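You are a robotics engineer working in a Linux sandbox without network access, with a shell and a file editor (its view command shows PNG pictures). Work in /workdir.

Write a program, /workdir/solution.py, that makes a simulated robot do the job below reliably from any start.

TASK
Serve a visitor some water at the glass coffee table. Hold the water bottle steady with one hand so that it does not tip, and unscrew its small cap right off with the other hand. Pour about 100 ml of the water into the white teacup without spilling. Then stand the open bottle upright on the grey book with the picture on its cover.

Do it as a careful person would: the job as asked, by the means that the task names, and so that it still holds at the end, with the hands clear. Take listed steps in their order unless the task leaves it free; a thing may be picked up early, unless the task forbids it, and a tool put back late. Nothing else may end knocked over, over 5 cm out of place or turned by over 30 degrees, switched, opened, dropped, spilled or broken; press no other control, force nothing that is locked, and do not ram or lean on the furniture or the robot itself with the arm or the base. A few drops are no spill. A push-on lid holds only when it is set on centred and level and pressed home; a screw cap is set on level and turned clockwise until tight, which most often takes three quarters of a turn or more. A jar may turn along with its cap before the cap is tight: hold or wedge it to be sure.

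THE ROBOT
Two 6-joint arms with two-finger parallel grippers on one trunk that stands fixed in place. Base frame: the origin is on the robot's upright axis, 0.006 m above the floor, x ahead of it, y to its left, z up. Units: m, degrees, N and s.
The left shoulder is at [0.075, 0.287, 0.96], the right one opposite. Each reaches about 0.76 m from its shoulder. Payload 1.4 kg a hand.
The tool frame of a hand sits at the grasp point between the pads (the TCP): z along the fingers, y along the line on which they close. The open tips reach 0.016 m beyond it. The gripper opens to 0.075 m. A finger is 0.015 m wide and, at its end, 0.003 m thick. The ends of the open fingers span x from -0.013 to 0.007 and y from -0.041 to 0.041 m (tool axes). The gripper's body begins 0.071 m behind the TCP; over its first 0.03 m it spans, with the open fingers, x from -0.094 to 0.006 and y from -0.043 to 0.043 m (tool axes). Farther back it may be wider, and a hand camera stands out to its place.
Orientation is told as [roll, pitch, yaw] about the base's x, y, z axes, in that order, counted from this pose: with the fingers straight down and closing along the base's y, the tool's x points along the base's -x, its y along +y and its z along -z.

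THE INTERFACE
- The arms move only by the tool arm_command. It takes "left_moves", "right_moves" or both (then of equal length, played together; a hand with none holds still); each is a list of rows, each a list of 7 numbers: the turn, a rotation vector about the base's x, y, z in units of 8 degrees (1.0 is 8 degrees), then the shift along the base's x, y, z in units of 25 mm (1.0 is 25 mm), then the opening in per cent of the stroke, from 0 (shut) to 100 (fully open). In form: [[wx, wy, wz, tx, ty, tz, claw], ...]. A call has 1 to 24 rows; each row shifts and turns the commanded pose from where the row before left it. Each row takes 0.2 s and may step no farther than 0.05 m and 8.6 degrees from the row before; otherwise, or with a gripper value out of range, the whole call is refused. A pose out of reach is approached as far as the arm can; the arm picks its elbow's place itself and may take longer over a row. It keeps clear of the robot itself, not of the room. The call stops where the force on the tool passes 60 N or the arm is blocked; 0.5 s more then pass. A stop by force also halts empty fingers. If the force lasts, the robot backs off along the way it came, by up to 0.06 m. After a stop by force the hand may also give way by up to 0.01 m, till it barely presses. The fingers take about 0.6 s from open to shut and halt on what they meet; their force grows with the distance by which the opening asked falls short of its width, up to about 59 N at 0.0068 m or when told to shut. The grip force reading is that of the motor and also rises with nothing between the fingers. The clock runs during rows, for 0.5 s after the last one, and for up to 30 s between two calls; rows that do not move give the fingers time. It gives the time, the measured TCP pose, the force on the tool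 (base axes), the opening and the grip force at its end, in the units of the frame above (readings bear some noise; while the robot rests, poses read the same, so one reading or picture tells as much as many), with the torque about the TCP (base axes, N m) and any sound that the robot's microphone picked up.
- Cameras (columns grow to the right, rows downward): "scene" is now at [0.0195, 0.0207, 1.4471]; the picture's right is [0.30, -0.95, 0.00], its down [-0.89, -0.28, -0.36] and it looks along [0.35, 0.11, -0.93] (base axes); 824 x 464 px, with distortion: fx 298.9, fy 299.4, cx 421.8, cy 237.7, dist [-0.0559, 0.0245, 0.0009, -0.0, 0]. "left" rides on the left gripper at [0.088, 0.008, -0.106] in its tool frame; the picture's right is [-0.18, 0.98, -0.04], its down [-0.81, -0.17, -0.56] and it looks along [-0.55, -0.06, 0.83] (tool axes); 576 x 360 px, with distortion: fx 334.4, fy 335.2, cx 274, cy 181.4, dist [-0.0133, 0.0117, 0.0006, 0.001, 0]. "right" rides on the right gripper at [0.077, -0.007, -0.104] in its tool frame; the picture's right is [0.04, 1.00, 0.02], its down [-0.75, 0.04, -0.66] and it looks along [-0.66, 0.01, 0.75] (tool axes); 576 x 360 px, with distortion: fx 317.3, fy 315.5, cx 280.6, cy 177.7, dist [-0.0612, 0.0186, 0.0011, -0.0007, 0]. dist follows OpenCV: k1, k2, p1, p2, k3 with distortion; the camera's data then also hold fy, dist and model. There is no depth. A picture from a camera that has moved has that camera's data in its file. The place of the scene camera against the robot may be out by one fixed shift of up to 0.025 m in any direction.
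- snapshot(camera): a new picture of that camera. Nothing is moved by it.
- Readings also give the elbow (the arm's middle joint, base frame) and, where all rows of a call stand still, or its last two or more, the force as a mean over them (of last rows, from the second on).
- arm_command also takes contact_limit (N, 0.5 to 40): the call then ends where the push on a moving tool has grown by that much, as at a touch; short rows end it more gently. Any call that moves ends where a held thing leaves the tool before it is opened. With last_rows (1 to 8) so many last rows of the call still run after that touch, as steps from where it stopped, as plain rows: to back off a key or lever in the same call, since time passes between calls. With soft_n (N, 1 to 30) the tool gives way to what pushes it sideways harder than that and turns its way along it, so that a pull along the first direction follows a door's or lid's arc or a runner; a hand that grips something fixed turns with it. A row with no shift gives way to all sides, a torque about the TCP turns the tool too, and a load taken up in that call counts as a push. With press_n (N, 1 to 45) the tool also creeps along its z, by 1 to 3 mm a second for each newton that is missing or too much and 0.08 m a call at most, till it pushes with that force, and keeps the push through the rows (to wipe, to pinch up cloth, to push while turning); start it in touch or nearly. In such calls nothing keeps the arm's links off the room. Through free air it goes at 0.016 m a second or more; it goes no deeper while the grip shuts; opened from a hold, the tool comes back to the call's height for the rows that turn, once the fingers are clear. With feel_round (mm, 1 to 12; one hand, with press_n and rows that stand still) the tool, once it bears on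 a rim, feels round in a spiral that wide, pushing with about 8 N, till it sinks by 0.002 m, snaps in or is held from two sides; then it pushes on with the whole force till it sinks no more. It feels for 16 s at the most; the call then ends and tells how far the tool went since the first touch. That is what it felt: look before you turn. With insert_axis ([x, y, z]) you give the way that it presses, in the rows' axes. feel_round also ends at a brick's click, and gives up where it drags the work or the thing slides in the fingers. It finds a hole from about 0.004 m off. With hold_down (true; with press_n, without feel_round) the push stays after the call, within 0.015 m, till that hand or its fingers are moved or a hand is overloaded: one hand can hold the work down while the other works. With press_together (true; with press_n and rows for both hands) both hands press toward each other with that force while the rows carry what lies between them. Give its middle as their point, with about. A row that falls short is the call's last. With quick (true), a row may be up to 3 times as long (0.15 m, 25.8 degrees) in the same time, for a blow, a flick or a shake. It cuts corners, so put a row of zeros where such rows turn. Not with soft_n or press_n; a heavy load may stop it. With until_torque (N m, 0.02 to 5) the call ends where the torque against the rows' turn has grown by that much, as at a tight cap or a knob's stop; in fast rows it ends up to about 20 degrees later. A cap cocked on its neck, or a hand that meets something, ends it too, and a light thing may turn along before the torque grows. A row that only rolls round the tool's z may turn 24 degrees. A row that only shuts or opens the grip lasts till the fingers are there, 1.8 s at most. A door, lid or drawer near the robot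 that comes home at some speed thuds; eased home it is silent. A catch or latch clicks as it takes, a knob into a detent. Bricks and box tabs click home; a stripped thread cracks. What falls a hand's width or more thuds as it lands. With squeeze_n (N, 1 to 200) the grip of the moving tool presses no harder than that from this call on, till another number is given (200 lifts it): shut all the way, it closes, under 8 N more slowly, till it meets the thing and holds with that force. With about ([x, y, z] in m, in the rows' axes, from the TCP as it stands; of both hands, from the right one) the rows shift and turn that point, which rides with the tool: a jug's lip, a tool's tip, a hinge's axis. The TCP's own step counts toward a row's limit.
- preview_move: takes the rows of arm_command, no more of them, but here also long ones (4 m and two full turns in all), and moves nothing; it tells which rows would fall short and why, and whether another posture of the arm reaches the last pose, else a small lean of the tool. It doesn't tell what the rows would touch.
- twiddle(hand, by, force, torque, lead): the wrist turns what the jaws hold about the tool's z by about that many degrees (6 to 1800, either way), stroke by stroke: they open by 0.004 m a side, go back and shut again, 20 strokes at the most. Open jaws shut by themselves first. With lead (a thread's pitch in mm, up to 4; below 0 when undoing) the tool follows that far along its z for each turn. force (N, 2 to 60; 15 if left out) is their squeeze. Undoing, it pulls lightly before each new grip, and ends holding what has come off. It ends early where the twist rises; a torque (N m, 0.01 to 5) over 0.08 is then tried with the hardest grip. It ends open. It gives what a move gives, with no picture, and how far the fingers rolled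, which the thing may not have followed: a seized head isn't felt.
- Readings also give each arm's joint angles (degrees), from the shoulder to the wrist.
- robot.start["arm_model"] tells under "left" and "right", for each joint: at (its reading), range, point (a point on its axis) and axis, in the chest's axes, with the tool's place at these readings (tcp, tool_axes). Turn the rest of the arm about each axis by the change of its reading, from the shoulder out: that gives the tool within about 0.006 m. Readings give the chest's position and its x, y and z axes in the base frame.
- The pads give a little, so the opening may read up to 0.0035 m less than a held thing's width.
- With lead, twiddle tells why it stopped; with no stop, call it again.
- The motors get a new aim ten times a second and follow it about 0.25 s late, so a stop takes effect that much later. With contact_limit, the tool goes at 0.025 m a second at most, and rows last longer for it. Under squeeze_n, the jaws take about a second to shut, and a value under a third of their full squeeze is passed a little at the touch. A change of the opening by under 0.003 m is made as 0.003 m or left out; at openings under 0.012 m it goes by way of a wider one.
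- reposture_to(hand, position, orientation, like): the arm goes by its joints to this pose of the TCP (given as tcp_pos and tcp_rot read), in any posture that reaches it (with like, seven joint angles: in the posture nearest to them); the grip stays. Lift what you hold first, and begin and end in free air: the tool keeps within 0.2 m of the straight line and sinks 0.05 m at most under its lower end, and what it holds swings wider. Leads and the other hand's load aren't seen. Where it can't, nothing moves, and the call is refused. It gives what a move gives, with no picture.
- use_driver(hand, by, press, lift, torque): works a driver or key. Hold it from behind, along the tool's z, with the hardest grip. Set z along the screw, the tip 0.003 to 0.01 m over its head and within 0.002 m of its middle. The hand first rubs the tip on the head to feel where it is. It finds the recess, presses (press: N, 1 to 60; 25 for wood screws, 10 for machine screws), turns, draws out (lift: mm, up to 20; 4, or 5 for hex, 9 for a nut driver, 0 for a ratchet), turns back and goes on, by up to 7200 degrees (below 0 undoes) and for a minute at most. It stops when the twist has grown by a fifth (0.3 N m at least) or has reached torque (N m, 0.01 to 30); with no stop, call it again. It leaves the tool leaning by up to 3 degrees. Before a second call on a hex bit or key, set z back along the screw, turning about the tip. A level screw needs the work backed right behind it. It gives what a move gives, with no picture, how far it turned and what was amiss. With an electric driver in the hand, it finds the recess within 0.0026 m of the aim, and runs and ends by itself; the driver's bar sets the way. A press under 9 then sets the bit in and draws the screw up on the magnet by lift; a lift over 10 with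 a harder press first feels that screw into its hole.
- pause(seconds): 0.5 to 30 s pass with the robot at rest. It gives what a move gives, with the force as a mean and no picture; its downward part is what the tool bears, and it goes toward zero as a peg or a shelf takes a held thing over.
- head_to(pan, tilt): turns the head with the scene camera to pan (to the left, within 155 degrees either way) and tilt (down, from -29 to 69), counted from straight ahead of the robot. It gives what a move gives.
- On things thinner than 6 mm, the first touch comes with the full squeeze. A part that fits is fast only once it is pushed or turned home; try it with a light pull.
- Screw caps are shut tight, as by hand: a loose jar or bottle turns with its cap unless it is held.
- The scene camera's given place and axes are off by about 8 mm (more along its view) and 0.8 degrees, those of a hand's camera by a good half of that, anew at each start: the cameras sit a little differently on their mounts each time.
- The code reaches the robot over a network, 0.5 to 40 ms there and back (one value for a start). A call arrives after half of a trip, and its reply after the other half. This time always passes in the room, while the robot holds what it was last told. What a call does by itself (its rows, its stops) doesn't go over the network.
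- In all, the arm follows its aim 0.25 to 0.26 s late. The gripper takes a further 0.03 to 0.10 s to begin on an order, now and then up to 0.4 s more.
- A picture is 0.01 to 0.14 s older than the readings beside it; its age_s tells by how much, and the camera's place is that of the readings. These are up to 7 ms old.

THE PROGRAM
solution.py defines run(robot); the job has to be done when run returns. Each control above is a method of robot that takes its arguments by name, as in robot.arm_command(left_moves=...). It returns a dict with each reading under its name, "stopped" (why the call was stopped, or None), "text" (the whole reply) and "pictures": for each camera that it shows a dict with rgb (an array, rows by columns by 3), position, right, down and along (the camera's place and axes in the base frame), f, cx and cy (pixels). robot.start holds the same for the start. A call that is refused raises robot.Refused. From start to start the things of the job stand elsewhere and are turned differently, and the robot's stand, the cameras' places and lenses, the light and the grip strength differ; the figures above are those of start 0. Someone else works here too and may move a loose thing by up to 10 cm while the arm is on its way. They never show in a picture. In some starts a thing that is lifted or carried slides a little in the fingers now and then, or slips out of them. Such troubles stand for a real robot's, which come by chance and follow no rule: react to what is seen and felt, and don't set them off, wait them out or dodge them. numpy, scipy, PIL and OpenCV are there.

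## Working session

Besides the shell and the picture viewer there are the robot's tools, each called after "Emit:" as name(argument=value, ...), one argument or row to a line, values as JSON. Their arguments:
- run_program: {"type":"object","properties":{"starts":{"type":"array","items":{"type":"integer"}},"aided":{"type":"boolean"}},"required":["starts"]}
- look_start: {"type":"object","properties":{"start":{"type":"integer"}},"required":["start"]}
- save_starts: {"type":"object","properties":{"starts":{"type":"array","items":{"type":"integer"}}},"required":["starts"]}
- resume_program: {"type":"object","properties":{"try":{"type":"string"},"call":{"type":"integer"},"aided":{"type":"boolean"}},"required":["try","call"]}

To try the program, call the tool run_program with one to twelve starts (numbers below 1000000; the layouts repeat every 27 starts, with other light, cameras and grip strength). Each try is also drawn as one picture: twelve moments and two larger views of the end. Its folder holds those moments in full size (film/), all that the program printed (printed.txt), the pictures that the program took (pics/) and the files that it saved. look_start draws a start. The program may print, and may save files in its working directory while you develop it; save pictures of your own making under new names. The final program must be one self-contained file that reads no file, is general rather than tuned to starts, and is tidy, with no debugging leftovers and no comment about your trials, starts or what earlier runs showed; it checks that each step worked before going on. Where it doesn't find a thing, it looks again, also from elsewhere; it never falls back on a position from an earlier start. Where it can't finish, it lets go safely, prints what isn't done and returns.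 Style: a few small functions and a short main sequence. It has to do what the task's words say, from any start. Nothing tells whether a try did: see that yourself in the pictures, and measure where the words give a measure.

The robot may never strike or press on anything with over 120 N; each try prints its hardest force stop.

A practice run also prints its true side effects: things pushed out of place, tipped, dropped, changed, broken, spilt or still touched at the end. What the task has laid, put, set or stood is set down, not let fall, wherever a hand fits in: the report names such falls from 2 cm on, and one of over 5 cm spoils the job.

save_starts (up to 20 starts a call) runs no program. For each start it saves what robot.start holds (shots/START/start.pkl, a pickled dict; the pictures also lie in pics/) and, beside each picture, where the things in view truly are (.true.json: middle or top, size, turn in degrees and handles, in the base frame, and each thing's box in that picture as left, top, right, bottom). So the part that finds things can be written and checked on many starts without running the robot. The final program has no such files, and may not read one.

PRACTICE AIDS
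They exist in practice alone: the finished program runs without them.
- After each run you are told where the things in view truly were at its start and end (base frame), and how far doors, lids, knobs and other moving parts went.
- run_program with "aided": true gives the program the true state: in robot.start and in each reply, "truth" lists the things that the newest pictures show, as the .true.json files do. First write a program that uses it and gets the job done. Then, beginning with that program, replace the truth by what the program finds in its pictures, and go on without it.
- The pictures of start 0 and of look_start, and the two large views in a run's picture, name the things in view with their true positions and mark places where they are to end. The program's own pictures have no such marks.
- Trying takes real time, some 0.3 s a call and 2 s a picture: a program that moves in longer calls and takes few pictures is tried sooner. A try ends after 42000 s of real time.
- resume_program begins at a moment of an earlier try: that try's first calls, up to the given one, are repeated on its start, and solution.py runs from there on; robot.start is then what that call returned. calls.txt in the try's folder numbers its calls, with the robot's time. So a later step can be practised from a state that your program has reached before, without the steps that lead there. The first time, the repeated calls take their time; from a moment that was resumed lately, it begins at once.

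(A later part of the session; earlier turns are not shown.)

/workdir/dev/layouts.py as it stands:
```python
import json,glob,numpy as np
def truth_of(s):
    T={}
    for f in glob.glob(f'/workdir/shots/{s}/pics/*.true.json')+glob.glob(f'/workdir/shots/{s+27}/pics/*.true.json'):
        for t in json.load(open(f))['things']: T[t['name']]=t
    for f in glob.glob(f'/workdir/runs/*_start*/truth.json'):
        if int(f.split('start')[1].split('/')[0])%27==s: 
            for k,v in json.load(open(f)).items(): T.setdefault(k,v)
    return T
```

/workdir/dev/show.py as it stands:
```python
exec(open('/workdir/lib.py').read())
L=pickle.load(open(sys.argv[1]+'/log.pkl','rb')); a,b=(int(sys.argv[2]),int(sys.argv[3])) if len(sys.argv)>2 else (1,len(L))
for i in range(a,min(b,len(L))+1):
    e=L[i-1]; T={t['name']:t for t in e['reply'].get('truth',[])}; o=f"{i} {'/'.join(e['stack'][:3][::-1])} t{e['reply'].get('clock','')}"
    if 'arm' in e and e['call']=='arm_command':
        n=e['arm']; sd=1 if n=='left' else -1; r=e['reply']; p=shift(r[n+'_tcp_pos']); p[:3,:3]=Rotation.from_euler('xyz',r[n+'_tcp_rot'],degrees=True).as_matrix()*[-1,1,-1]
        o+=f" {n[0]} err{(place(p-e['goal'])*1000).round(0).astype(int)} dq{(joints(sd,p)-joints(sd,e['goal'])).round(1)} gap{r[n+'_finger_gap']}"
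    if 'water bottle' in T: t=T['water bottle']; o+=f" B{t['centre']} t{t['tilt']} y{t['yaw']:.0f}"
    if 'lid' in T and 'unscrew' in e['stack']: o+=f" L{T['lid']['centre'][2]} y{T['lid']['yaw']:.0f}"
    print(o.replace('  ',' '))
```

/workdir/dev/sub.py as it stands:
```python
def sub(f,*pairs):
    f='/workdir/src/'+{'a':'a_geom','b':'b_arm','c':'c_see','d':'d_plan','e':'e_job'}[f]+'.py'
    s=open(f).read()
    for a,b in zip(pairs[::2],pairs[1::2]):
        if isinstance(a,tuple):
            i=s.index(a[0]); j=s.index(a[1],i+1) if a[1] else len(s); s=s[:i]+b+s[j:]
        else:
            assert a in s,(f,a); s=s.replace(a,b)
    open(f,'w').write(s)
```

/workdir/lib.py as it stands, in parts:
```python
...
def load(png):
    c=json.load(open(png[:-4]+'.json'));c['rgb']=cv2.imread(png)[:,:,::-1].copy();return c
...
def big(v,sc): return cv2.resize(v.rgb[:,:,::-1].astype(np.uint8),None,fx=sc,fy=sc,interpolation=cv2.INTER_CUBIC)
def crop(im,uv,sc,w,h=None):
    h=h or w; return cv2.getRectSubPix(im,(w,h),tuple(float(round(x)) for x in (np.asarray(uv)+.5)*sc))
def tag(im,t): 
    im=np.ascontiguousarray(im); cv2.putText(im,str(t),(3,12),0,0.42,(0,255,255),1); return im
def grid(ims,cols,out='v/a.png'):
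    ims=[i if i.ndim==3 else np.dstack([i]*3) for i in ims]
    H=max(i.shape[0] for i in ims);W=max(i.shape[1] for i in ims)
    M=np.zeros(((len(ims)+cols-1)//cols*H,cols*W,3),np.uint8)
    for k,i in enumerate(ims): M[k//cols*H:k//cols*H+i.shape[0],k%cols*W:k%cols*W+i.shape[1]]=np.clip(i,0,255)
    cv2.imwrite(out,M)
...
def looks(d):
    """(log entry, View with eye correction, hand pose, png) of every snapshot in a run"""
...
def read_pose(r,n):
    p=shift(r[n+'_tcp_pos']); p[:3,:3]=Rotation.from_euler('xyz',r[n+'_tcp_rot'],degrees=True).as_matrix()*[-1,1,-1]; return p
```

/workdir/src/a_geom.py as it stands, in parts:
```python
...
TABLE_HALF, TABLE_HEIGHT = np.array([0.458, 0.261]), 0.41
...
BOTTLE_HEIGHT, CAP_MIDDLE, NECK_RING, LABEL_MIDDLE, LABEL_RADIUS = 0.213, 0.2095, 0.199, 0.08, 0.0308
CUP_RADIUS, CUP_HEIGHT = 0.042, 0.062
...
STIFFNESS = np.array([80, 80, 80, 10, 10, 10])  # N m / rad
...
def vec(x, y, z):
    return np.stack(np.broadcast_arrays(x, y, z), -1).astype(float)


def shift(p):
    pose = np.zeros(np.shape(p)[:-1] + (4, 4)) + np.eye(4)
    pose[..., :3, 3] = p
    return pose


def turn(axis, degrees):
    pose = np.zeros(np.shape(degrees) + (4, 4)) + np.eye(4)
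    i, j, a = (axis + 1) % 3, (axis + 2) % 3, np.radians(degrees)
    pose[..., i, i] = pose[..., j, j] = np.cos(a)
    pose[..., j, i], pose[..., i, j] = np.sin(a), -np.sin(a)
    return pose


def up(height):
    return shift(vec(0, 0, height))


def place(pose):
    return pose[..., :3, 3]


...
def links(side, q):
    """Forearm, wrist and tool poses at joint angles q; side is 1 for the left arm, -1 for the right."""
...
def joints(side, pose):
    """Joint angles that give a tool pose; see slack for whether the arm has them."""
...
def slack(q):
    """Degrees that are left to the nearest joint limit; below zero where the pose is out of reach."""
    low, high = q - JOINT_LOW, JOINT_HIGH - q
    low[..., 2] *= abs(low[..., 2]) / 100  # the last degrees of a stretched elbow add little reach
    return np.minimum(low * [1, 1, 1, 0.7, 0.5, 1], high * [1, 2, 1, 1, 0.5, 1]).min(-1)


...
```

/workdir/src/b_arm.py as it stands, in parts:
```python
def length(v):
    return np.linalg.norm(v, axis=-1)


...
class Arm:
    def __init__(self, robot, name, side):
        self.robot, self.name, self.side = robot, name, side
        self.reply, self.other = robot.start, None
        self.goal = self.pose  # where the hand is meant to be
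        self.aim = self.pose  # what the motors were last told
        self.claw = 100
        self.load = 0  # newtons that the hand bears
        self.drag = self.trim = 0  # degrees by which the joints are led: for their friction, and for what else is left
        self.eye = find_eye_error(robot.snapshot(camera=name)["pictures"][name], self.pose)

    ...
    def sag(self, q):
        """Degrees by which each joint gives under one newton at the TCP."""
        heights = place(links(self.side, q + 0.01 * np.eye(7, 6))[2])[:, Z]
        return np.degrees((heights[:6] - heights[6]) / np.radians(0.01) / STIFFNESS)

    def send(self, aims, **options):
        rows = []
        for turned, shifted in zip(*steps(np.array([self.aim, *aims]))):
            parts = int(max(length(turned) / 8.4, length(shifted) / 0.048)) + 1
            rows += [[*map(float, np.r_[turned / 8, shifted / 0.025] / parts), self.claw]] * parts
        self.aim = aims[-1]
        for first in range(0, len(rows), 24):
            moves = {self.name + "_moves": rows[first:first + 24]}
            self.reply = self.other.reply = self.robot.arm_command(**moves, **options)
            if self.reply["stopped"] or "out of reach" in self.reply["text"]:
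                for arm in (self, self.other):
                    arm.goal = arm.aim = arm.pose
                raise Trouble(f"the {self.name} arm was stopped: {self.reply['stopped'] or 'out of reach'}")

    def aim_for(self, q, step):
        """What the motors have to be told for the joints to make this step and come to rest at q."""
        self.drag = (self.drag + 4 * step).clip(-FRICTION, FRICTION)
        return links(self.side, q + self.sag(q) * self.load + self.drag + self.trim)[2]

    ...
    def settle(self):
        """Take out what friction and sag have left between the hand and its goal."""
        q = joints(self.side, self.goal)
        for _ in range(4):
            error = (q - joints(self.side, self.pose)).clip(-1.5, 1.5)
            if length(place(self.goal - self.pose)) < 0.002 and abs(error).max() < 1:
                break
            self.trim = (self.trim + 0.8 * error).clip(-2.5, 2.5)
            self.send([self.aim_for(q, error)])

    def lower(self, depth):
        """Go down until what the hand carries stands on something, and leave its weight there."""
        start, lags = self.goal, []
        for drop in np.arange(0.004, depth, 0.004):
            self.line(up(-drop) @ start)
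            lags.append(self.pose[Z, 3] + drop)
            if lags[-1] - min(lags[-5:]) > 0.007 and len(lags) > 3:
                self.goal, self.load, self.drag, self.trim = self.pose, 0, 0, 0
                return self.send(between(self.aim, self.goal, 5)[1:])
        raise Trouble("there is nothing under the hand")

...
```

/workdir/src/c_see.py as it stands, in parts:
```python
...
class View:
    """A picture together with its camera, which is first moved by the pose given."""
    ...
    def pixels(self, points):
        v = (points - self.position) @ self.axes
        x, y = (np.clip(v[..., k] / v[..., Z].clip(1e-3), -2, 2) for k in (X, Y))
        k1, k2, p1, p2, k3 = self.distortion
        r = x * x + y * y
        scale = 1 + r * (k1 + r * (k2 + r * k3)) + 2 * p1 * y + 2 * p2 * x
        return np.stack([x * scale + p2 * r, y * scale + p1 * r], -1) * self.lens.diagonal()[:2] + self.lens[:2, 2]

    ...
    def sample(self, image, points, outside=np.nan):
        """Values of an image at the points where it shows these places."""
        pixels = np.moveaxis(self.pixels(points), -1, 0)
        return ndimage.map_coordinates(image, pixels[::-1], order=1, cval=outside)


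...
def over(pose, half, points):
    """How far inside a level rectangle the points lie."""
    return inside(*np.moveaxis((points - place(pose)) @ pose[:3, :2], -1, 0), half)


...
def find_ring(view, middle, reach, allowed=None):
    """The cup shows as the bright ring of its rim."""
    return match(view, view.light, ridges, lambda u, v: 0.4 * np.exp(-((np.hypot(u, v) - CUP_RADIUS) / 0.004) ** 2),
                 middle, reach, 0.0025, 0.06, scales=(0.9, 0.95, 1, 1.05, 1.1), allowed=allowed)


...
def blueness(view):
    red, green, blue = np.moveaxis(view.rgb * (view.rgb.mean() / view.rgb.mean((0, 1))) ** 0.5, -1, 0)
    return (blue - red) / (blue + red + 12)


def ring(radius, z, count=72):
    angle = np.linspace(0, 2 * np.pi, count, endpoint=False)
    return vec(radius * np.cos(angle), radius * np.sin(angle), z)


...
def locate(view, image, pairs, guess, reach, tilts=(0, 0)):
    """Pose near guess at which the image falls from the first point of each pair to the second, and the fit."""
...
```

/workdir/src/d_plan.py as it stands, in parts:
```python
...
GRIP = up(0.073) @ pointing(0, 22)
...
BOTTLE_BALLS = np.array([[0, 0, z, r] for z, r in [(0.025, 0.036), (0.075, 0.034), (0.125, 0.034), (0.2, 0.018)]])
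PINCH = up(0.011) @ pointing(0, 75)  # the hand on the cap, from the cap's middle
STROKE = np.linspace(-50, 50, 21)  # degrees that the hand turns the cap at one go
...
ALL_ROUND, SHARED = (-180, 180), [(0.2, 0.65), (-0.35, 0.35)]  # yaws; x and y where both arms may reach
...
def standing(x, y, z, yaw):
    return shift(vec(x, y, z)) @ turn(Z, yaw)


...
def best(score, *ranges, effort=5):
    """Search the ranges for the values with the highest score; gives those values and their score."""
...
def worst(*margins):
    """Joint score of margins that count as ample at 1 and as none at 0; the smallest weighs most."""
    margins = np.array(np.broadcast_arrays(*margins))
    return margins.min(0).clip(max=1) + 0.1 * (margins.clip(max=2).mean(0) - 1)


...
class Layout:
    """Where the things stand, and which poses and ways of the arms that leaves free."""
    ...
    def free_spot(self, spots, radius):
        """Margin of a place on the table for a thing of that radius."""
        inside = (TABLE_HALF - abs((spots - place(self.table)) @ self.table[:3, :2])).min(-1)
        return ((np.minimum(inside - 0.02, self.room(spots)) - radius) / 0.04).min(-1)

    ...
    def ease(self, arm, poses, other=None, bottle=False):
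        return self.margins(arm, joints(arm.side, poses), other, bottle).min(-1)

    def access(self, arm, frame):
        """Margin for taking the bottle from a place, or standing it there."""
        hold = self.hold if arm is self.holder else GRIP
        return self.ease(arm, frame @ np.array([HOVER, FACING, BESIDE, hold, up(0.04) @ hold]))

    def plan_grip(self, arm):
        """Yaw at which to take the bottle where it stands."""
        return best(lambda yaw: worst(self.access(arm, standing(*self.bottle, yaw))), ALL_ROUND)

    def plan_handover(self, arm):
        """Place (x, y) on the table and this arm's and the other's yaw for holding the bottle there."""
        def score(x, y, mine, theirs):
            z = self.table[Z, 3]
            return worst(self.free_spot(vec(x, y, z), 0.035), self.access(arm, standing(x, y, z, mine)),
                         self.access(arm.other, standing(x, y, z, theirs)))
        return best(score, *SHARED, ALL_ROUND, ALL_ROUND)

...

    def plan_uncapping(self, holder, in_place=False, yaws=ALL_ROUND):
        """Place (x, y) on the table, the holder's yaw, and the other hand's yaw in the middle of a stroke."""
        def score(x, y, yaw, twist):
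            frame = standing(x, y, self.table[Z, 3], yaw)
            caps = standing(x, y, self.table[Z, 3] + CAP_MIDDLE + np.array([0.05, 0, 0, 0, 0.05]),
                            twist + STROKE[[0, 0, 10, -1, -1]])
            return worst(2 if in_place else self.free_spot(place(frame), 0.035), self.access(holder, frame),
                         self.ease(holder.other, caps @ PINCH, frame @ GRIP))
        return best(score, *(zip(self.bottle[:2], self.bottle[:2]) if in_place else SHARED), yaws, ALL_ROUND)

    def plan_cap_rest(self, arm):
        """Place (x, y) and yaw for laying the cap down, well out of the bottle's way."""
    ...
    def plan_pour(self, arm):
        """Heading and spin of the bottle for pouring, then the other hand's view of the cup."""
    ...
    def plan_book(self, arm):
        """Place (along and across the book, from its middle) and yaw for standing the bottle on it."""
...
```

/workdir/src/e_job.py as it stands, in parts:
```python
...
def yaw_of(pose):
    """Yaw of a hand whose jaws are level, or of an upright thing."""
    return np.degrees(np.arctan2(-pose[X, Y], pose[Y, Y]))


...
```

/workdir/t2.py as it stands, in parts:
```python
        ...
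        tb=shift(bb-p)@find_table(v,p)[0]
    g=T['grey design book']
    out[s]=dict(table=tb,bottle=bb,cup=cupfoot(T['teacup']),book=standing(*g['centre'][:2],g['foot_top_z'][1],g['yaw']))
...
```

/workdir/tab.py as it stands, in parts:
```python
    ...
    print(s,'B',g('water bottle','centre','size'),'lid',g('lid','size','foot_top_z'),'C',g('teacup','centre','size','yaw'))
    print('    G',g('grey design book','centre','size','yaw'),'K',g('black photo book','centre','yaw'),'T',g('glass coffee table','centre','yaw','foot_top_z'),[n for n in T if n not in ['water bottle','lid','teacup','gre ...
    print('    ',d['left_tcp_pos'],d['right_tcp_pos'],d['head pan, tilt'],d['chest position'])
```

```bash
cd /workdir && cat > /tmp/g.py <<'EOF'
exec(open('lib.py').read())
import re
for d in ('runs/024_start1','runs/024_start9','runs/024_start4'):
    L=pickle.load(open(d+'/log.pkl','rb')); N=open(d+'/notes.txt').read().split('\n'); c=0
    for a,b in zip(N,N[1:]):
        if 'cannot reach' in b and c<3:
            c+=1; i=int(b.split()[0]); e=L[i-1]
            if 'cap fit' not in a: print(d,a,e['stack']); continue
            cap=np.array(re.search(r'\[(.*?)\]',a).group(1).split(),float); sd=1 if e['arm']=='left' else -1
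            q=joints(sd,standing(*cap,yaw_of(e['goal'])+np.array([0,50,100]))@PINCH)
            print(d,i,cap,q.round().tolist(),slack(q).round(), slack(joints(sd,standing(*(e['world']['bottle']+[0,0,CAP_MIDDLE]),yaw_of(e['goal'])+np.array([0,50,100]))@PINCH)).round())
EOF
python /tmp/g.py; python dev/show.py runs/024_start9 22 34 | cut -c1-150;  python dev/show.py runs/024_start1 111 118 | cut -c1-170; grep "hold\|slip" runs/024_start16/notes.txt | head -8
```

```text
runs/024_start1 156 [0.4515 0.0795 0.6148] [[44.0, 102.0, 9.0, 56.0, 98.0, 34.0], [44.0, 95.0, 24.0, 46.0, 86.0, -15.0], [44.0, 110.0, -7.0, 71.0, 76.0, -65.0]] [-0.  1. -4.] [15. 16. 10.]
runs/024_start1 193 [0.452  0.0805 0.6152] [[44.0, 105.0, 4.0, 59.0, 99.0, 35.0], [44.0, 96.0, 21.0, 48.0, 86.0, -13.0], [44.0, 110.0, -7.0, 71.0, 77.0, -63.0]] [-1.  1. -5.] [14. 15. 10.]
runs/024_start1 229 [0.4544 0.0811 0.6151] [[44.0, 107.0, -1.0, 62.0, 99.0, 37.0], [44.0, 103.0, 7.0, 55.0, 87.0, -11.0], [44.0, 111.0, -9.0, 71.0, 77.0, -61.0]] [-2. -0. -5.] [13. 15. 10.]
runs/024_start9 88 [ 0.4416 -0.0815  0.6237] [[45.0, 103.0, 5.0, 66.0, 76.0, -67.0], [45.0, 89.0, 35.0, 42.0, 86.0, -17.0], [45.0, 90.0, 32.0, 45.0, 98.0, 32.0]] [-1.  4.  3.] [ 9. 14. 13.]
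runs/024_start9 141 [ 0.4397 -0.0895  0.6244] [[46.0, 105.0, 2.0, 65.0, 77.0, -56.0], [46.0, 91.0, 30.0, 44.0, 88.0, -7.0], [46.0, 96.0, 19.0, 53.0, 100.0, 42.0]] [-1.  3.  0.] [ 9. 13. 11.]
runs/024_start4 59 label fit 0.71 [-2.7 -1.4  2.6] [-0.4 -0.9] ['look', 'sight', 'take', 'grasp', 'open_bottle']
22 line/follow/send t50.5 r err[-2 1 -1] dq[ 0.2 0.5 -0.2 -0.9 -0.2 0.7] gap0.0553 B[0.331, -0.067, 0.514] t0 y-72
23 line/follow/send t52.6 r err[-6 -1 -3] dq[ 0.2 0.6 0.1 -0. -0.2 0.1] gap0.0553 B[0.326, -0.069, 0.551] t1 y-71
24 lift/check_hold/look t B[0.326, -0.069, 0.551] t1 y-71
25 travel/follow/send t58.4 r err[ 2 -1 0] dq[-0. -0.2 0.1 0.1 0.5 -0.4] gap0.055 B[0.431, -0.076, 0.514] t2 y-86
26 set_down/check_hold/look t B[0.431, -0.076, 0.514] t2 y-86
27 travel/follow/send t60.2 l err[ 1 0 -4] dq[-0.  0.4 0.1 -0.1 -0.4 0.2] gap0.075 B[0.431, -0.075, 0.514] t2 y-85
28 let_go/fingers/send t61.7 r err[2 4 6] dq[ 0.1 0.1 -0.1 -2. -1.5 0.2] gap0.075 B[0.433, -0.071, 0.513] t0 y-86
29 line/follow/send t63.9 r err[-2 1 -1] dq[ 0.1 0.3 0.2 -0.9 -0.1 -0.1] gap0.075 B[0.433, -0.072, 0.513] t0 y-85
30 line/follow/send t66.2 r err[-5 1 -2] dq[ 0.2 0.2 0.3 0.3 -0.1 -0.3] gap0.075 B[0.432, -0.071, 0.513] t0 y-85
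31 let_go/sight/look t B[0.432, -0.071, 0.513] t0 y-85
32 line/follow/send t69.1 r err[-3 1 -2] dq[ 0.1 0.2 0.3 -0.2 -0.2 0.4] gap0.075 B[0.432, -0.071, 0.513] t0 y-85
33 travel/follow/send t74.5 r err[142 39 -79] dq[ 15.8  8.2  2.1 -1.4 -6.5 -11.5] gap0.075 B[0.432, -0.071, 0.513] t0 y-85
34 travel/follow/send t76.2 r err[ 0 -1 -3] dq[-0.  0.4 0. -0.3 -0.2 -0.2] gap0.075 B[0.432, -0.071, 0.513] t0 y-85
111 unscrew/centre_on_cap/look t B[0.445, 0.044, 0.513] t7 y100 L0.617 y-164
112 line/follow/send t190.4 r err[-2 -1 -3] dq[ 0.1 0.6 -0.5 0.5 0.2 0.2] gap0.0524 B[0.445, 0.044, 0.513] t7 y100 L0.617 y-164
113 centre_on_cap/settle/send t191.2 r err[-3 -1 -3] dq[ 0.1 -0.7 2.3 -1.3 -0. -0. ] gap0.0524 B[0.445, 0.044, 0.513] t7 y100 L0.617 y-164
114 centre_on_cap/settle/send t192.1 r err[1 0 2] dq[-0.1 0.1 -0.8 0.8 -0. -0.2] gap0.0524 B[0.445, 0.044, 0.513] t7 y100 L0.617 y-164
115 centre_on_cap/settle/send t192.8 r err[-2 0 -5] dq[ 0.1 0.3 0.5 -0.6 0.  0.4] gap0.0524 B[0.445, 0.044, 0.513] t7 y100 L0.617 y-164
116 centre_on_cap/settle/send t193.6 r err[4 2 5] dq[-0. -0.5 -0.2 -0.1 -0. -0.3] gap0.0524 B[0.445, 0.044, 0.513] t7 y100 L0.617 y-164
117 unscrew/fingers/send t196.3 r err[ 8 0 11] dq[-0.4 0.5 -3.4 2.2 0.4 -0.5] gap0.02 B[0.445, 0.045, 0.513] t6 y100 L0.617 y-153
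118 unscrew/follow/send t199.2 r err[6 7 6] dq[ -0.  -5.  9.5 -11.7 13.2 57.8] gap0.0 B[0.444, 0.045, 0.513] t6 y100 L0.617 y-149
26 hold 0.63 [0.8] [0.9]
28 hold 0.61 [0.4] [1.3]
39 hold 0.63 [1.1] [0.4]
129 hold 0.66 [0.2] [0.2]
138 hold 0.65 [0.3] [0.9]
142 hold 0.65 [0.5] [0.8]
146 hold 0.66 [0.4] [0.5]
150 hold 0.64 [0.5] [1.7]
```

```bash
cd /workdir && cat > dev/settles.py <<'EOF'
exec(open('lib.py').read())
S=[];M=[]
for d in sys.argv[1:]:
    L=pickle.load(open(d+'/log.pkl','rb')); o=[]; cur=None
    for i,e in enumerate(L):
        if 'settle' in e['stack']:
            sd=1 if e['arm']=='left' else -1
            if cur is None: cur=[length(place(e['pose']-e['goal']))]
            p=read_pose(e['reply'],e['arm']); cur.append(length(place(p-e['goal'])))
            err=joints(sd,e['goal'])-joints(sd,e['pose']); M.append((len(cur)-1,err,joints(sd,p)-joints(sd,e['pose'])))
        elif cur: o.append('>'.join(f'{c*1e3:.0f}' for c in cur)); S.append(cur); cur=None
    print(d[5:],' '.join(o[:22]))
print('final',np.percentile([s[-1] for s in S],[50,75,90,97])*1e3,'first',np.percentile([s[0] for s in S],[50,75,90,97])*1e3)
for k in (1,2,3):
    E=np.array([m[1] for m in M if m[0]==k]);D=np.array([m[2] for m in M if m[0]==k])
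    print(k,len(E),'gain',((E*D).sum(0)/(E*E).sum(0)).round(2),'rms before',np.sqrt((E**2).mean(0)).round(2),'after',np.sqrt(((E-D)**2).mean(0)).round(2))
EOF
python dev/settles.py runs/024_*
```

```text
024_start1 2>2 2>0 2>5>2 5>3>14>17>17 13>19>13>10>10 7>9>3>3>8 4>5>2>5>7 2>2 2>1 2>1 3>1 3>1 2>1 2>1 2>2 3>2>2
024_start12 6>2>0 3>4>3>2>2 3>1>4>1>2 2>4>5>2>1 5>1 3>2 2>1
024_start16 2>2 2>1 2>4>3>1 8>1 8>3>1 4>4>2>2>1 9>1>0 8>2 2>3>1 5>1 5>2>1
024_start3 2>2 3>2 2>2 3>1 9>3>3>3>2 2>2>1 14>3>11>3>2
024_start4 2>2 7>1 2>1 5>4>2>7>6 3>3>3>1 4>1 3>2 2>7>7>2>5 5>2 6>2>2>3>1
024_start9 2>1 2>1 2>2 2>6>3>1 3>1 4>1 2>10>4>1 3>2 4>3>4>3>2 5>11>20>21>21
final [ 1.4759  1.8549  5.2663 11.3738] first [3.0071 4.6262 8.0841 9.721 ]
1 61 gain [1.18 0.32 0.17 0.63 0.84 1.4 ] rms before [0.18 0.64 1.17 0.85 0.23 0.3 ] after [0.1  0.73 1.83 0.93 0.15 0.21]
2 27 gain [1.23 0.07 0.07 0.14 1.29 1.18] rms before [0.1  1.08 2.73 1.35 0.15 0.22] after [0.08 1.26 3.27 1.7  0.15 0.16]
3 19 gain [1.35 0.16 0.05 0.09 0.8  1.45] rms before [0.08 1.49 3.89 2.03 0.14 0.14] after [0.07 1.5  4.05 2.11 0.12 0.18]
```

```bash
cd /workdir && cat > /tmp/ed.py <<'EOF'
exec(open('dev/sub.py').read())
sub('a','abs(low[..., 2]) / 100','abs(low[..., 2]) / 160')
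sub('b',('    def sag','    def send'),'''    def levers(self, q):
        """Change of the hand's pose for each radian of each joint."""
        poses = links(self.side, q + 0.01 * np.eye(7, 6))[2]
        return (poses[:6] - poses[6]) / np.radians(0.01)

''',
'''        return links(self.side, q + self.sag(q) * self.load + self.drag + self.trim)[2]''',
'''        sag = np.degrees(self.levers(q)[:, Z, 3] * self.load / STIFFNESS)
        return links(self.side, q + sag + self.drag + self.trim)[2]''',
('        q = joints(self.side, self.goal)\n        for _ in range(4)','    def lower'),'''        q, weights = joints(self.side, self.goal), [0.1, 0.1, 0.1, 1]
        levers = (self.levers(q) * weights).reshape(6, -1)
        for gain in (0.8, 0.6, 0.5):
            miss = ((self.goal - self.pose) * weights).ravel()
            if length(miss) < 0.0028:
                break
            error = np.linalg.solve(levers @ levers.T + 0.06 ** 2 * np.eye(6), np.degrees(levers @ miss))
            self.trim = self.trim + gain * error
            self.trim /= max(1, abs(self.trim).max() / 2.5)
            self.send([self.aim_for(q, gain * error)])

''')
sub('d','''            caps = standing(x, y, self.table[Z, 3] + CAP_MIDDLE + np.array([0.05, 0, 0, 0, 0.05]),
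                            twist + STROKE[[0, 0, 10, -1, -1]])
''','''            caps = shift(holder.offset) @ standing(x, y, self.table[Z, 3] + CAP_MIDDLE + np.array([0.05, 0, 0, 0, 0.05]),
                                                   twist + STROKE[[0, 0, 10, -1, -1]])
''','PINCH = up(0.011)','PINCH = up(0.009)',
'''def plan_uncapping(self, holder, in_place=False, yaws=ALL_ROUND):
        """Place (x, y) on the table, the holder's yaw, and the other hand's yaw in the middle of a stroke."""
        def score(x, y, yaw, twist):
''','''def plan_uncapping(self, holder, mover=None, yaws=ALL_ROUND):
        """Place (x, y) and yaw for the mover, if any, the holder's yaw, and the other hand's in the middle of a stroke."""
        def score(x, y, drop, yaw, twist):
''',
'''            return worst(2 if in_place else self.free_spot(place(frame), 0.035), self.access(holder, frame),
                         self.ease(holder.other, caps @ PINCH, frame @ GRIP))
        return best(score, *(zip(self.bottle[:2], self.bottle[:2]) if in_place else SHARED), yaws, ALL_ROUND)
''','''            moving = [self.free_spot(place(frame), 0.035), self.access(mover, frame @ turn(Z, drop - yaw))] if mover else []
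            return worst(*moving, self.access(holder, frame), self.ease(holder.other, caps @ PINCH, frame @ GRIP))
        return best(score, *(SHARED if mover else zip(self.bottle[:2], self.bottle[:2])), ALL_ROUND, yaws, ALL_ROUND)
''')
sub('b','''        self.load = 0  #''','''        self.offset = vec(0.01, 0.011 * side, 0)  # from where this arm finds a thing to where the other one does
        self.load = 0  #''')
EOF
python /tmp/ed.py; cat > t8.py <<'EOF'
exec(open('lib.py').read())
class A: pass
L,R=A(),A(); L.side,R.side,L.other,R.other,L.name,R.name=1,-1,R,L,'L','R'
L.offset,R.offset=vec(.01,.011,0),vec(.01,-.011,0)
D=pickle.load(open('dev/layouts.pkl','rb'))
def one(s):
    w=Layout(); w.__dict__.update({k:v for k,v in D[s].items() if k!='hold'})
    g=[w.plan_grip(a)[1] for a in (L,R)]; m=(L,R)[int(np.argmax(g))]
    o=f"{s:2} b{w.bottle[:2].round(2)} grip{np.round(g,1)} ho{w.plan_handover(L)[1]:.1f}"
    for a in (L,R):
        (x,y,_,yaw,_),sc=w.plan_uncapping(a,a if w.plan_grip(a)[1]>0.5 else m); ip=w.plan_uncapping(a)[1]; b=w.bottle; w.bottle=vec(x,y,b[2]); a.goal=standing(*w.bottle,yaw)@GRIP; cr=w.plan_cap_rest(a.other)[1]; w.bottle=b
        o+=f" |{a.name} inpl{ip:5.1f} unc{sc:5.1f} rest{cr:5.1f} pour{w.plan_pour(a)[1]:5.1f} book{w.plan_book(a)[1]:5.1f}"
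    return o
import multiprocessing as mp
with mp.Pool(2) as p: print('\n'.join(p.map(one,[int(a) for a in sys.argv[1:]] or range(27))))
EOF
time OMP_NUM_THREADS=1 python t8.py
```

```text
 0 b[ 0.36 -0.1 ] grip[0.9 0. ] ho1.0 |L inpl  0.9 unc  1.0 rest  1.1 pour  0.9 book -1.1 |R inpl -0.1 unc  1.0 rest  1.0 pour -1.2 book  0.7
 1 b[0.44 0.13] grip[ 0.9 -0.7] ho0.7 |L inpl -2.1 unc  0.4 rest  1.0 pour  1.1 book  0.5 |R inpl -0.7 unc  0.7 rest  0.7 pour -7.9 book  0.9
 2 b[ 0.29 -0.32] grip[-7.8 -1. ] ho0.2 |L inpl -7.5 unc  0.2 rest  1.1 pour  1.1 book -7.6 |R inpl -5.4 unc -0.1 rest -0.3 pour  1.1 book  0.5
 3 b[0.6 0.2] grip[ 0.9 -9.3] ho0.7 |L inpl -8.3 unc  0.6 rest  1.1 pour  1.0 book  0.6 |R inpl -8.9 unc  0.7 rest  1.1 pour -9.8 book  0.9
 4 b[0.59 0.15] grip[ 0. -9.] ho0.7 |L inpl -6.9 unc  0.6 rest  0.5 pour  1.1 book -6.1 |R inpl -8.6 unc  0.6 rest  0.8 pour  0.7 book  0.9
 5 b[ 0.46 -0.03] grip[0.9 0.8] ho1.0 |L inpl  0.8 unc  0.9 rest  0.8 pour  1.1 book  0.0 |R inpl  0.1 unc  1.0 rest  0.5 pour -5.7 book  0.7
 6 b[0.59 0.21] grip[  0.2 -10.1] ho0.1 |L inpl -8.9 unc  0.1 rest  0.7 pour  1.1 book  0.9 |R inpl -9.7 unc  0.0 rest  1.1 pour -8.9 book  0.9
 7 b[ 0.56 -0.01] grip[-0.5  0.2] ho0.9 |L inpl -2.1 unc  0.8 rest  1.0 pour  1.1 book -6.7 |R inpl -2.4 unc  0.5 rest  0.5 pour  0.9 book  0.9
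 8 b[ 0.42 -0.18] grip[-0.9  0.9] ho0.9 |L inpl -0.8 unc  0.8 rest  1.0 pour  1.1 book -9.9 |R inpl -2.9 unc  0.6 rest  0.2 pour  0.9 book  0.9
 9 b[ 0.33 -0.07] grip[0.3 0.9] ho0.5 |L inpl  0.3 unc  0.5 rest  1.0 pour  1.1 book -9.2 |R inpl -0.5 unc  0.4 rest  0.1 pour  1.1 book  0.9
10 b[0.52 0.13] grip[ 0.9 -6.4] ho1.0 |L inpl -4.3 unc  0.8 rest  0.7 pour  1.1 book -3.3 |R inpl -6.0 unc  0.8 rest  0.9 pour  0.0 book  0.9
11 b[0.5 0.1] grip[ 0.9 -2.4] ho1.0 |L inpl -3.0 unc  0.8 rest  0.7 pour  1.0 book  0.4 |R inpl -2.2 unc  0.8 rest  1.0 pour -9.0 book  0.9
12 b[0.55 0.06] grip[ 0.8 -1.7] ho1.0 |L inpl -3.2 unc  1.0 rest  0.9 pour  1.0 book -3.9 |R inpl -1.7 unc  0.9 rest  1.0 pour -9.3 book  0.9
13 b[0.42 0.18] grip[ 0.9 -1.9] ho0.7 |L inpl -3.0 unc  0.3 rest  0.7 pour  1.0 book  0.5 |R inpl -1.8 unc  0.7 rest  0.8 pour -9.2 book  0.9
14 b[ 0.5  -0.26] grip[-9.3  0.6] ho0.7 |L inpl -8.8 unc  0.5 rest  1.1 pour  1.1 book-10.3 |R inpl -7.7 unc  0.5 rest -0.1 pour  1.1 book  0.9
15 b[ 0.58 -0.04] grip[-5.5 -0.3] ho0.9 |L inpl -5.3 unc  0.7 rest  0.5 pour  1.1 book -8.1 |R inpl -3.8 unc  0.7 rest  0.4 pour -7.6 book  0.9
16 b[ 0.49 -0.05] grip[-0.   0.9] ho0.8 |L inpl -0.0 unc  0.7 rest  1.0 pour  1.1 book -9.1 |R inpl -1.3 unc  0.9 rest -0.2 pour -2.7 book  0.9
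17 b[ 0.49 -0.13] grip[-1.7  0.9] ho0.1 |L inpl -1.6 unc  0.1 rest  1.1 pour -8.3 book  0.8 |R inpl -3.2 unc  0.3 rest  0.2 pour  1.0 book  0.9
18 b[ 0.52 -0.12] grip[-5.5  0.9] ho0.9 |L inpl -5.3 unc  0.8 rest  0.6 pour  1.1 book -7.6 |R inpl -3.8 unc  0.8 rest  0.5 pour -4.0 book  0.9
19 b[ 0.42 -0.03] grip[0.8 0.5] ho0.8 |L inpl  0.8 unc  0.9 rest  1.1 pour  1.1 book -0.3 |R inpl  0.4 unc  0.8 rest  1.1 pour -5.5 book  0.9
20 b[0.5  0.05] grip[ 0.8 -0.3] ho0.8 |L inpl -1.7 unc  0.8 rest  0.7 pour  1.1 book -4.8 |R inpl -0.2 unc  0.7 rest  0.7 pour -3.6 book  0.9
21 b[0.6  0.09] grip[-0.7 -7.9] ho0.9 |L inpl -5.5 unc  0.8 rest  1.0 pour  1.1 book -6.4 |R inpl -7.6 unc  0.7 rest  0.3 pour -5.8 book  0.9
22 b[ 0.52 -0.04] grip[-0.2  0.7] ho0.9 |L inpl -0.4 unc  0.7 rest  1.1 pour  1.1 book -2.7 |R inpl -1.8 unc  0.8 rest  1.0 pour  1.1 book  0.9
23 b[ 0.46 -0.18] grip[-6.6  0.9] ho0.2 |L inpl -6.3 unc  0.2 rest  1.1 pour  1.1 book-10.7 |R inpl -4.1 unc  0.1 rest -0.3 pour  1.1 book  0.9
24 b[ 0.6  -0.14] grip[-8.7  0.1] ho0.8 |L inpl -8.4 unc  0.6 rest  0.7 pour  0.2 book -9.0 |R inpl -6.7 unc  0.5 rest  0.3 pour -7.2 book  0.9
25 b[ 0.39 -0.25] grip[-6.3  0.7] ho0.9 |L inpl -5.9 unc  0.6 rest  1.1 pour  1.1 book-10.3 |R inpl -4.5 unc  0.4 rest  0.2 pour  1.1 book  0.9
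26 b[0.53 0.03] grip[0.8 0.1] ho1.0 |L inpl -2.0 unc  0.9 rest  1.0 pour  0.9 book -6.5 |R inpl -1.0 unc  0.8 rest  1.0 pour -7.6 book  0.9
real	2m34.231s
user	4m9.049s
sys	0m23.050s
```

```bash
cd /workdir && cat > /tmp/g.py <<'EOF'
exec(open('lib.py').read())
def note(*a): pass
BL=np.array([0.14,0.11])
o=[]
for s in range(27):
    T=truth_of(s)
    if 'black photo book' in T and 'grey design book' in T:
        b,g=T['black photo book'],T['grey design book']; o.append([*b['size'],*g['size'],length(np.subtract(b['centre'],g['centre'])[:2])])
o=np.array(o); print(len(o),o.min(0),o.max(0),o.mean(0))
EOF
python /tmp/g.py; ls runs/013_start0/pics runs/021_start0/pics | grep png | tr '\n' ' '; cat runs/021_start0/notes.txt
```

```text
19 [0.3   0.239 0.038 0.249 0.192 0.023 0.005] [0.346  0.276  0.043  0.287  0.222  0.026  0.0283] [0.3204 0.2553 0.0399 0.2655 0.2052 0.0241 0.0153]
000_left.png 000_right.png 000_scene.png 004_left.png 007_right.png 009_scene.png 011_scene.png 013_scene.png 015_right.png 018_right.png 022_left.png 000_left.png 000_right.png 000_scene.png 001_left.png 002_right.png 009_scene.png 012_right.png 018_right.png 025_left.png 032_right.png 039_right.png 046_left.png 7 book 0.8698 [ 0.3684 -0.3914  0.475 ]
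7 cup 0.3432 [ 0.3809 -0.1259  0.472 ]
7 view [ 0.2628 -0.5245  0.41  ] [-32.4813  90.       0.45    91.6701] 1.0613
9 book 0.2725 [ 0.2364 -0.6014  0.475 ]
9 cup 0.2883 [ 0.2834 -0.6409  0.472 ]
10 view [ 0.2887 -0.1956  0.41  ] [152.3994  90.       0.45   170.1971] 1.0613
13 book 0.4889 [ 0.5364 -0.2714  0.475 ]
13 cup 0.3528 [ 0.3959 -0.0309  0.472 ]
15 view [0.3146 0.1334 0.41  ] [ 116.5023   90.        0.45   -145.508 ] 1.0613
18 book 0.4298 [0.2904 0.0166 0.475 ]
18 cup 0.3548 [ 0.3584 -0.1134  0.472 ]
20 view [ 0.4622 -0.5402  0.41  ] [  0.1386  90.       0.45   -73.2689] 1.0613
23 book 0.5205 [ 0.3684 -0.3734  0.475 ]
23 cup 0.2658 [ 0.2309 -0.3609  0.472 ]
25 view [ 0.4881 -0.2112  0.41  ] [110.0062  90.       0.45    12.0467] 1.0613
28 book 0.516 [0.4224 0.0466 0.475 ]
28 cup 0.2893 [0.6784 0.1891 0.472 ]
30 view [0.5139 0.1177 0.41  ] [-106.2435   90.        0.4499   21.3968] 1.0613
33 book 0.3028 [ 0.5064 -0.0074  0.475 ]
33 cup 0.2455 [ 0.4434 -0.0684  0.472 ]
```

```bash
cd /workdir && cat > /tmp/v.py <<'EOF'
exec(open('lib.py').read())
ims=[]
for p in ('runs/021_start0/pics/009_scene.png','runs/021_start0/pics/025_left.png','runs/021_start0/pics/046_left.png'):
    v=View(load(p)); ims.append(tag(big(v,0.7 if 'scene' in p else 1.0),p[9:]))
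e=[e for e in looks('runs/024_start9') if 'survey' in e['stack']][-1]; ims.append(tag(big(e['view'],0.7),e['png'][9:]))
grid(ims,2)
EOF
python /tmp/v.py
```

```text
(no output)
```

View /workdir/v/a.png

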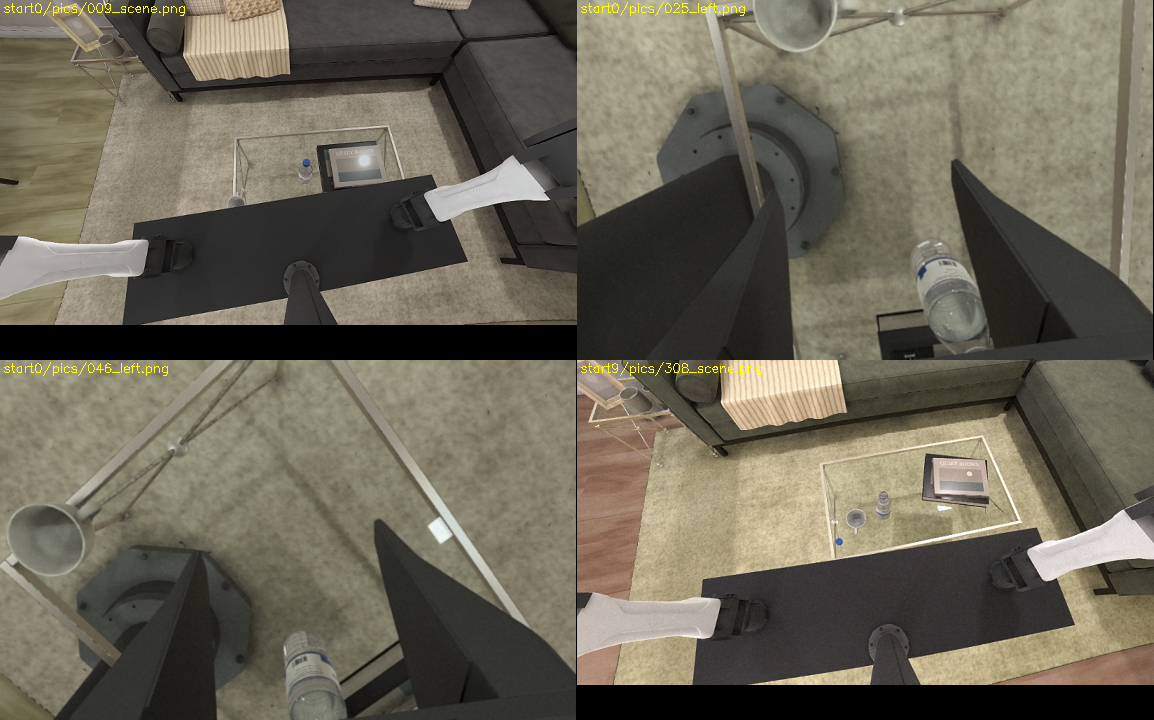

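```bash
cd /workdir && grep -n "def plan_uncapping" src/d_plan.py && cat >> lib.py <<'EOF'
def dataset(pat='runs/0[12][0-9]_*'):
    """scene pictures and survey hand views with the true things; (name, view, truth, stack)"""
    for d in sorted(glob.glob(pat)):
        s=int(d.split('start')[1]); T0=truth_of(s%27)
        if d[5:8] in ('013','014'):
            for p in sorted(glob.glob(d+'/pics/*.png'))[5:]: yield p,View(load(p)),T0,['survey']
        elif os.path.exists(d+'/log.pkl') and int(d[5:8])>=17:
            for e in looks(d):
                if e['kw']['camera']=='scene' or 'survey' in e['stack']: yield e['png'],e['view'],{**T0,**e['T']},e['stack']
EOF
cat > t9.py <<'EOF'
exec(open('lib.py').read())
def note(*a): pass
D=pickle.load(open('dev/layouts.pkl','rb')); ims=[]; seen=set()
for p,v,T,st in dataset():
    s=int(p.split('start')[1].split('/')[0]); w=D[s%27]; c=w['cup']+[0,0,CUP_HEIGHT]; uv=v.pixels(c)
    if 'survey' not in st or not (15<uv[0]<v.rgb.shape[1]-15 and 15<uv[1]<v.rgb.shape[0]-15) or (s,p[-7:]) in seen: continue
    seen.add((s,p[-7:]))
    pose,sc,fit=find_ring(v,c,0.06)
    g=np.arange(-0.09,0.09,0.0015); P=place(pose)+vec(-g[:,None],-g,0)
    ims.append(tag(np.dstack([v.sample(v.rgb[...,k],P,0) for k in (2,1,0)]).astype(np.uint8),f"{s}{p[-9:-7]} {fit:.2f}"))
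grid(ims,10)
EOF
python t9.py
```

```text
127:    def plan_uncapping(self, holder, mover=None, yaws=ALL_ROUND):
```

View /workdir/v/a.png

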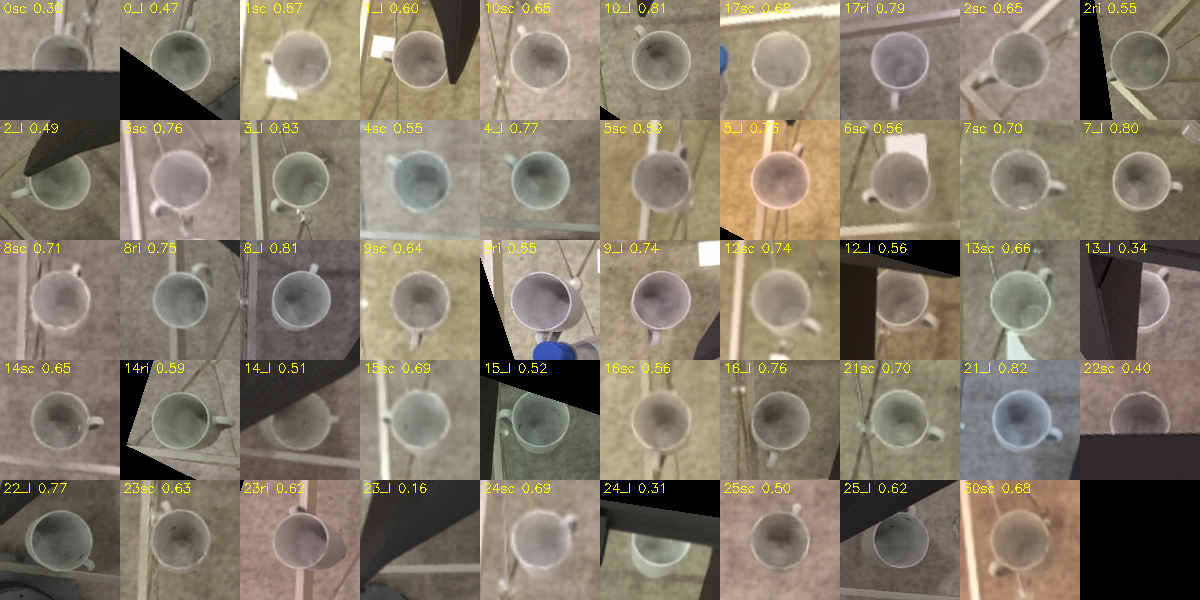

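```bash
cd /workdir && cat > t10.py <<'EOF'
exec(open('lib.py').read())
def note(*a): pass
D=pickle.load(open('dev/layouts.pkl','rb'))
def fine(v,pose,sc):
    g=shift(v.position+(place(pose)-v.position)/sc); out=[]
    w=max(0.003,1.5*length(place(g)-v.position)/v.lens[0,0])
    for gain,pairs in [(12,np.array([np.r_[ring(.0415,0,90),ring(.0415,0,45)],np.r_[ring(.0415-w,0,90),ring(.0415+w,0,45)]]))]:
        p,f=locate(v,gain*ndimage.gaussian_filter(v.light,0.6),pairs,g,(0.012,0.012,0.025))
        a,b=v.sample(v.light,place(p@shift(pairs))); d=np.nan_to_num(a-b); s=d/np.hypot(d,0.04)
        out+=[f,s[:90].mean(),s[90:].mean()]
    return out
def one(a):
    p,v,T,st=a; s=int(p.split('start')[1].split('/')[0]); w=D[s%27]; c=w['cup']+[0,0,CUP_HEIGHT]; uv=v.pixels(c); R=[]
    pose,sc,fit=find_ring(v,place(w['table']@up(CUP_HEIGHT)),0.55,lambda P:(over(w['table'],TABLE_HALF,P)>-0.02)&(length(P-c)>0.06))
    R.append((p[5:],0,fit,*fine(v,pose,sc)))
    if 'survey' in st and 15<uv[0]<v.rgb.shape[1]-15 and 15<uv[1]<v.rgb.shape[0]-15:
        pose,sc,fit=find_ring(v,c,0.05); R.append((p[5:],1,fit,*fine(v,pose,sc)))
    return R
import multiprocessing as mp
A=[];seen={}
for a in dataset():
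    k=(a[0].split('/')[1],a[0][-7:],a[3][1] if len(a[3])>1 else ''); seen[k]=seen.get(k,0)+1
    if seen[k]<=(1 if 'scene' in a[0] else 3): A.append(a)
def f(i): return one(A[i])
with mp.Pool(2) as P: R=sum(P.map(f,range(len(A))),[])
pickle.dump(R,open('/tmp/cup.pkl','wb'))
F=sorted([r for r in R if not r[1]],key=lambda r:-r[3]);Tt=sorted([r for r in R if r[1]],key=lambda r:r[3])
print(len(F),len(Tt))
for r in F[:8]+Tt[:22]: print(r[0].replace('/pics',''),r[1],np.round(r[2:],2))
EOF
time OMP_NUM_THREADS=1 python t10.py
```

```text
189 84
013_start2/009_scene.png 0 [0.39 0.62 0.94 0.1 ]
024_start16/014_scene.png 0 [0.36 0.6  0.8  0.26]
014_start16/009_scene.png 0 [0.35 0.59 0.78 0.24]
024_start16/009_scene.png 0 [0.35 0.57 0.74 0.25]
017_start16/010_scene.png 0 [0.34 0.57 0.74 0.3 ]
021_start16/009_scene.png 0 [0.34 0.57 0.74 0.25]
022_start16/014_scene.png 0 [0.34 0.56 0.75 0.24]
020_start16/009_scene.png 0 [0.33 0.56 0.74 0.26]
014_start23/018_left.png 1 [0.13 0.23 0.39 0.03]
021_start0/009_scene.png 1 [0.31 0.45 0.54 0.43]
013_start0/009_scene.png 1 [0.3  0.46 0.54 0.4 ]
021_start0/025_left.png 1 [0.33 0.49 0.51 0.48]
014_start12/016_left.png 1 [0.56 0.5  0.56 0.41]
014_start13/017_left.png 1 [0.34 0.5  0.5  0.58]
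014_start24/018_left.png 1 [0.31 0.51 0.56 0.41]
014_start14/018_left.png 1 [0.51 0.58 0.68 0.49]
014_start22/009_scene.png 1 [0.4  0.62 0.67 0.67]
013_start2/022_left.png 1 [0.49 0.68 0.73 0.61]
013_start1/022_left.png 1 [0.6  0.73 0.7  0.8 ]
013_start0/022_left.png 1 [0.47 0.77 0.79 0.76]
021_start0/046_left.png 1 [0.47 0.77 0.93 0.43]
014_start15/017_left.png 1 [0.52 0.78 0.79 0.77]
013_start6/009_scene.png 1 [0.56 0.78 0.97 0.53]
013_start1/009_scene.png 1 [0.57 0.79 0.96 0.61]
021_start1/009_scene.png 1 [0.58 0.79 0.97 0.61]
024_start1/009_scene.png 1 [0.6  0.8  0.96 0.63]
014_start25/018_left.png 1 [0.62 0.8  0.79 0.82]
021_start4/010_scene.png 1 [0.55 0.82 0.97 0.73]
024_start4/010_scene.png 1 [0.55 0.82 0.97 0.73]
013_start4/010_scene.png 1 [0.55 0.83 0.97 0.74]
real	0m50.524s
user	1m22.830s
sys	0m2.234s
```

```bash
cd /workdir && cat > /tmp/v.py <<'EOF'
exec(open('lib.py').read())
ims=[];ims2=[];seen=set()
for p,v,T,st in dataset('runs/02*'):
    if 'scene' in p and ('stand_on_book' in st and 'take' in st or 'pour' in st and 'survey' in st) and p[:18] not in seen:
        seen.add(p[:18]); c=np.array(T['water bottle']['centre']); uv=v.pixels(c)
        ims.append(tag(crop(big(v,3),uv,3,200),p[5:17])); b=cv2.resize((blueness(v)*500+100).clip(0,255).astype(np.uint8),None,fx=3,fy=3,interpolation=cv2.INTER_CUBIC); ims2.append(crop(b,uv,3,200))
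grid(ims+ims2,len(ims))
EOF
python /tmp/v.py
```

```text
(no output)
```

View /workdir/v/a.png

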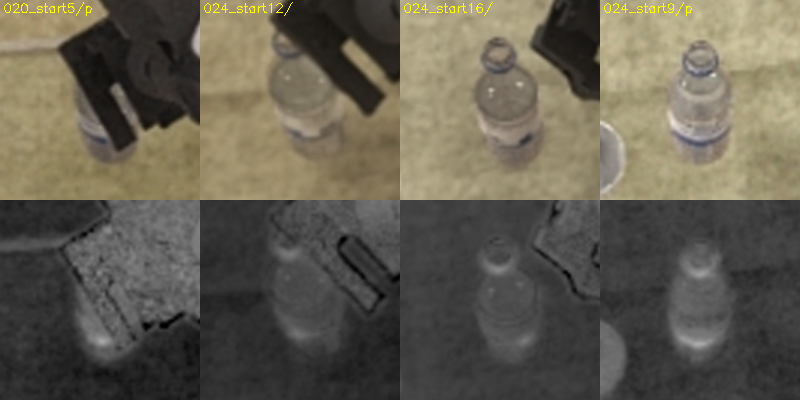

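```bash
cd /workdir && cat >> lib.py <<'EOF'
def watch(d):
    return [e for e in looks(d) if 'pour' in e['stack'] and e['kw']['camera']!='scene' and e['gap']>0.07 and not {'take','survey','let_go'}&set(e['stack'])]
EOF
cat > /tmp/v.py <<'EOF'
exec(open('lib.py').read())
ims=[]
for d in ['020_start5','021_start3','021_start7','024_start4','024_start12','024_start16']:
    W=watch('runs/'+d); v=W[0]['view']; c=place(find_ring(v,W[0]['world']['cup']+[0,0,CUP_HEIGHT],0.07)[0])
    for e in [W[0]]+W[-5:]:
        v=e['view']; sc=length(c-v.position)*4.6
        ims.append(tag(crop(big(v,sc),v.pixels(c),sc,200,190),f"{d[9:]} {e['loc'].get('tilt',0)}/{e['T']['water bottle']['tilt']}"))
grid(ims,6)
EOF
python /tmp/v.py
```

```text
(no output)
```

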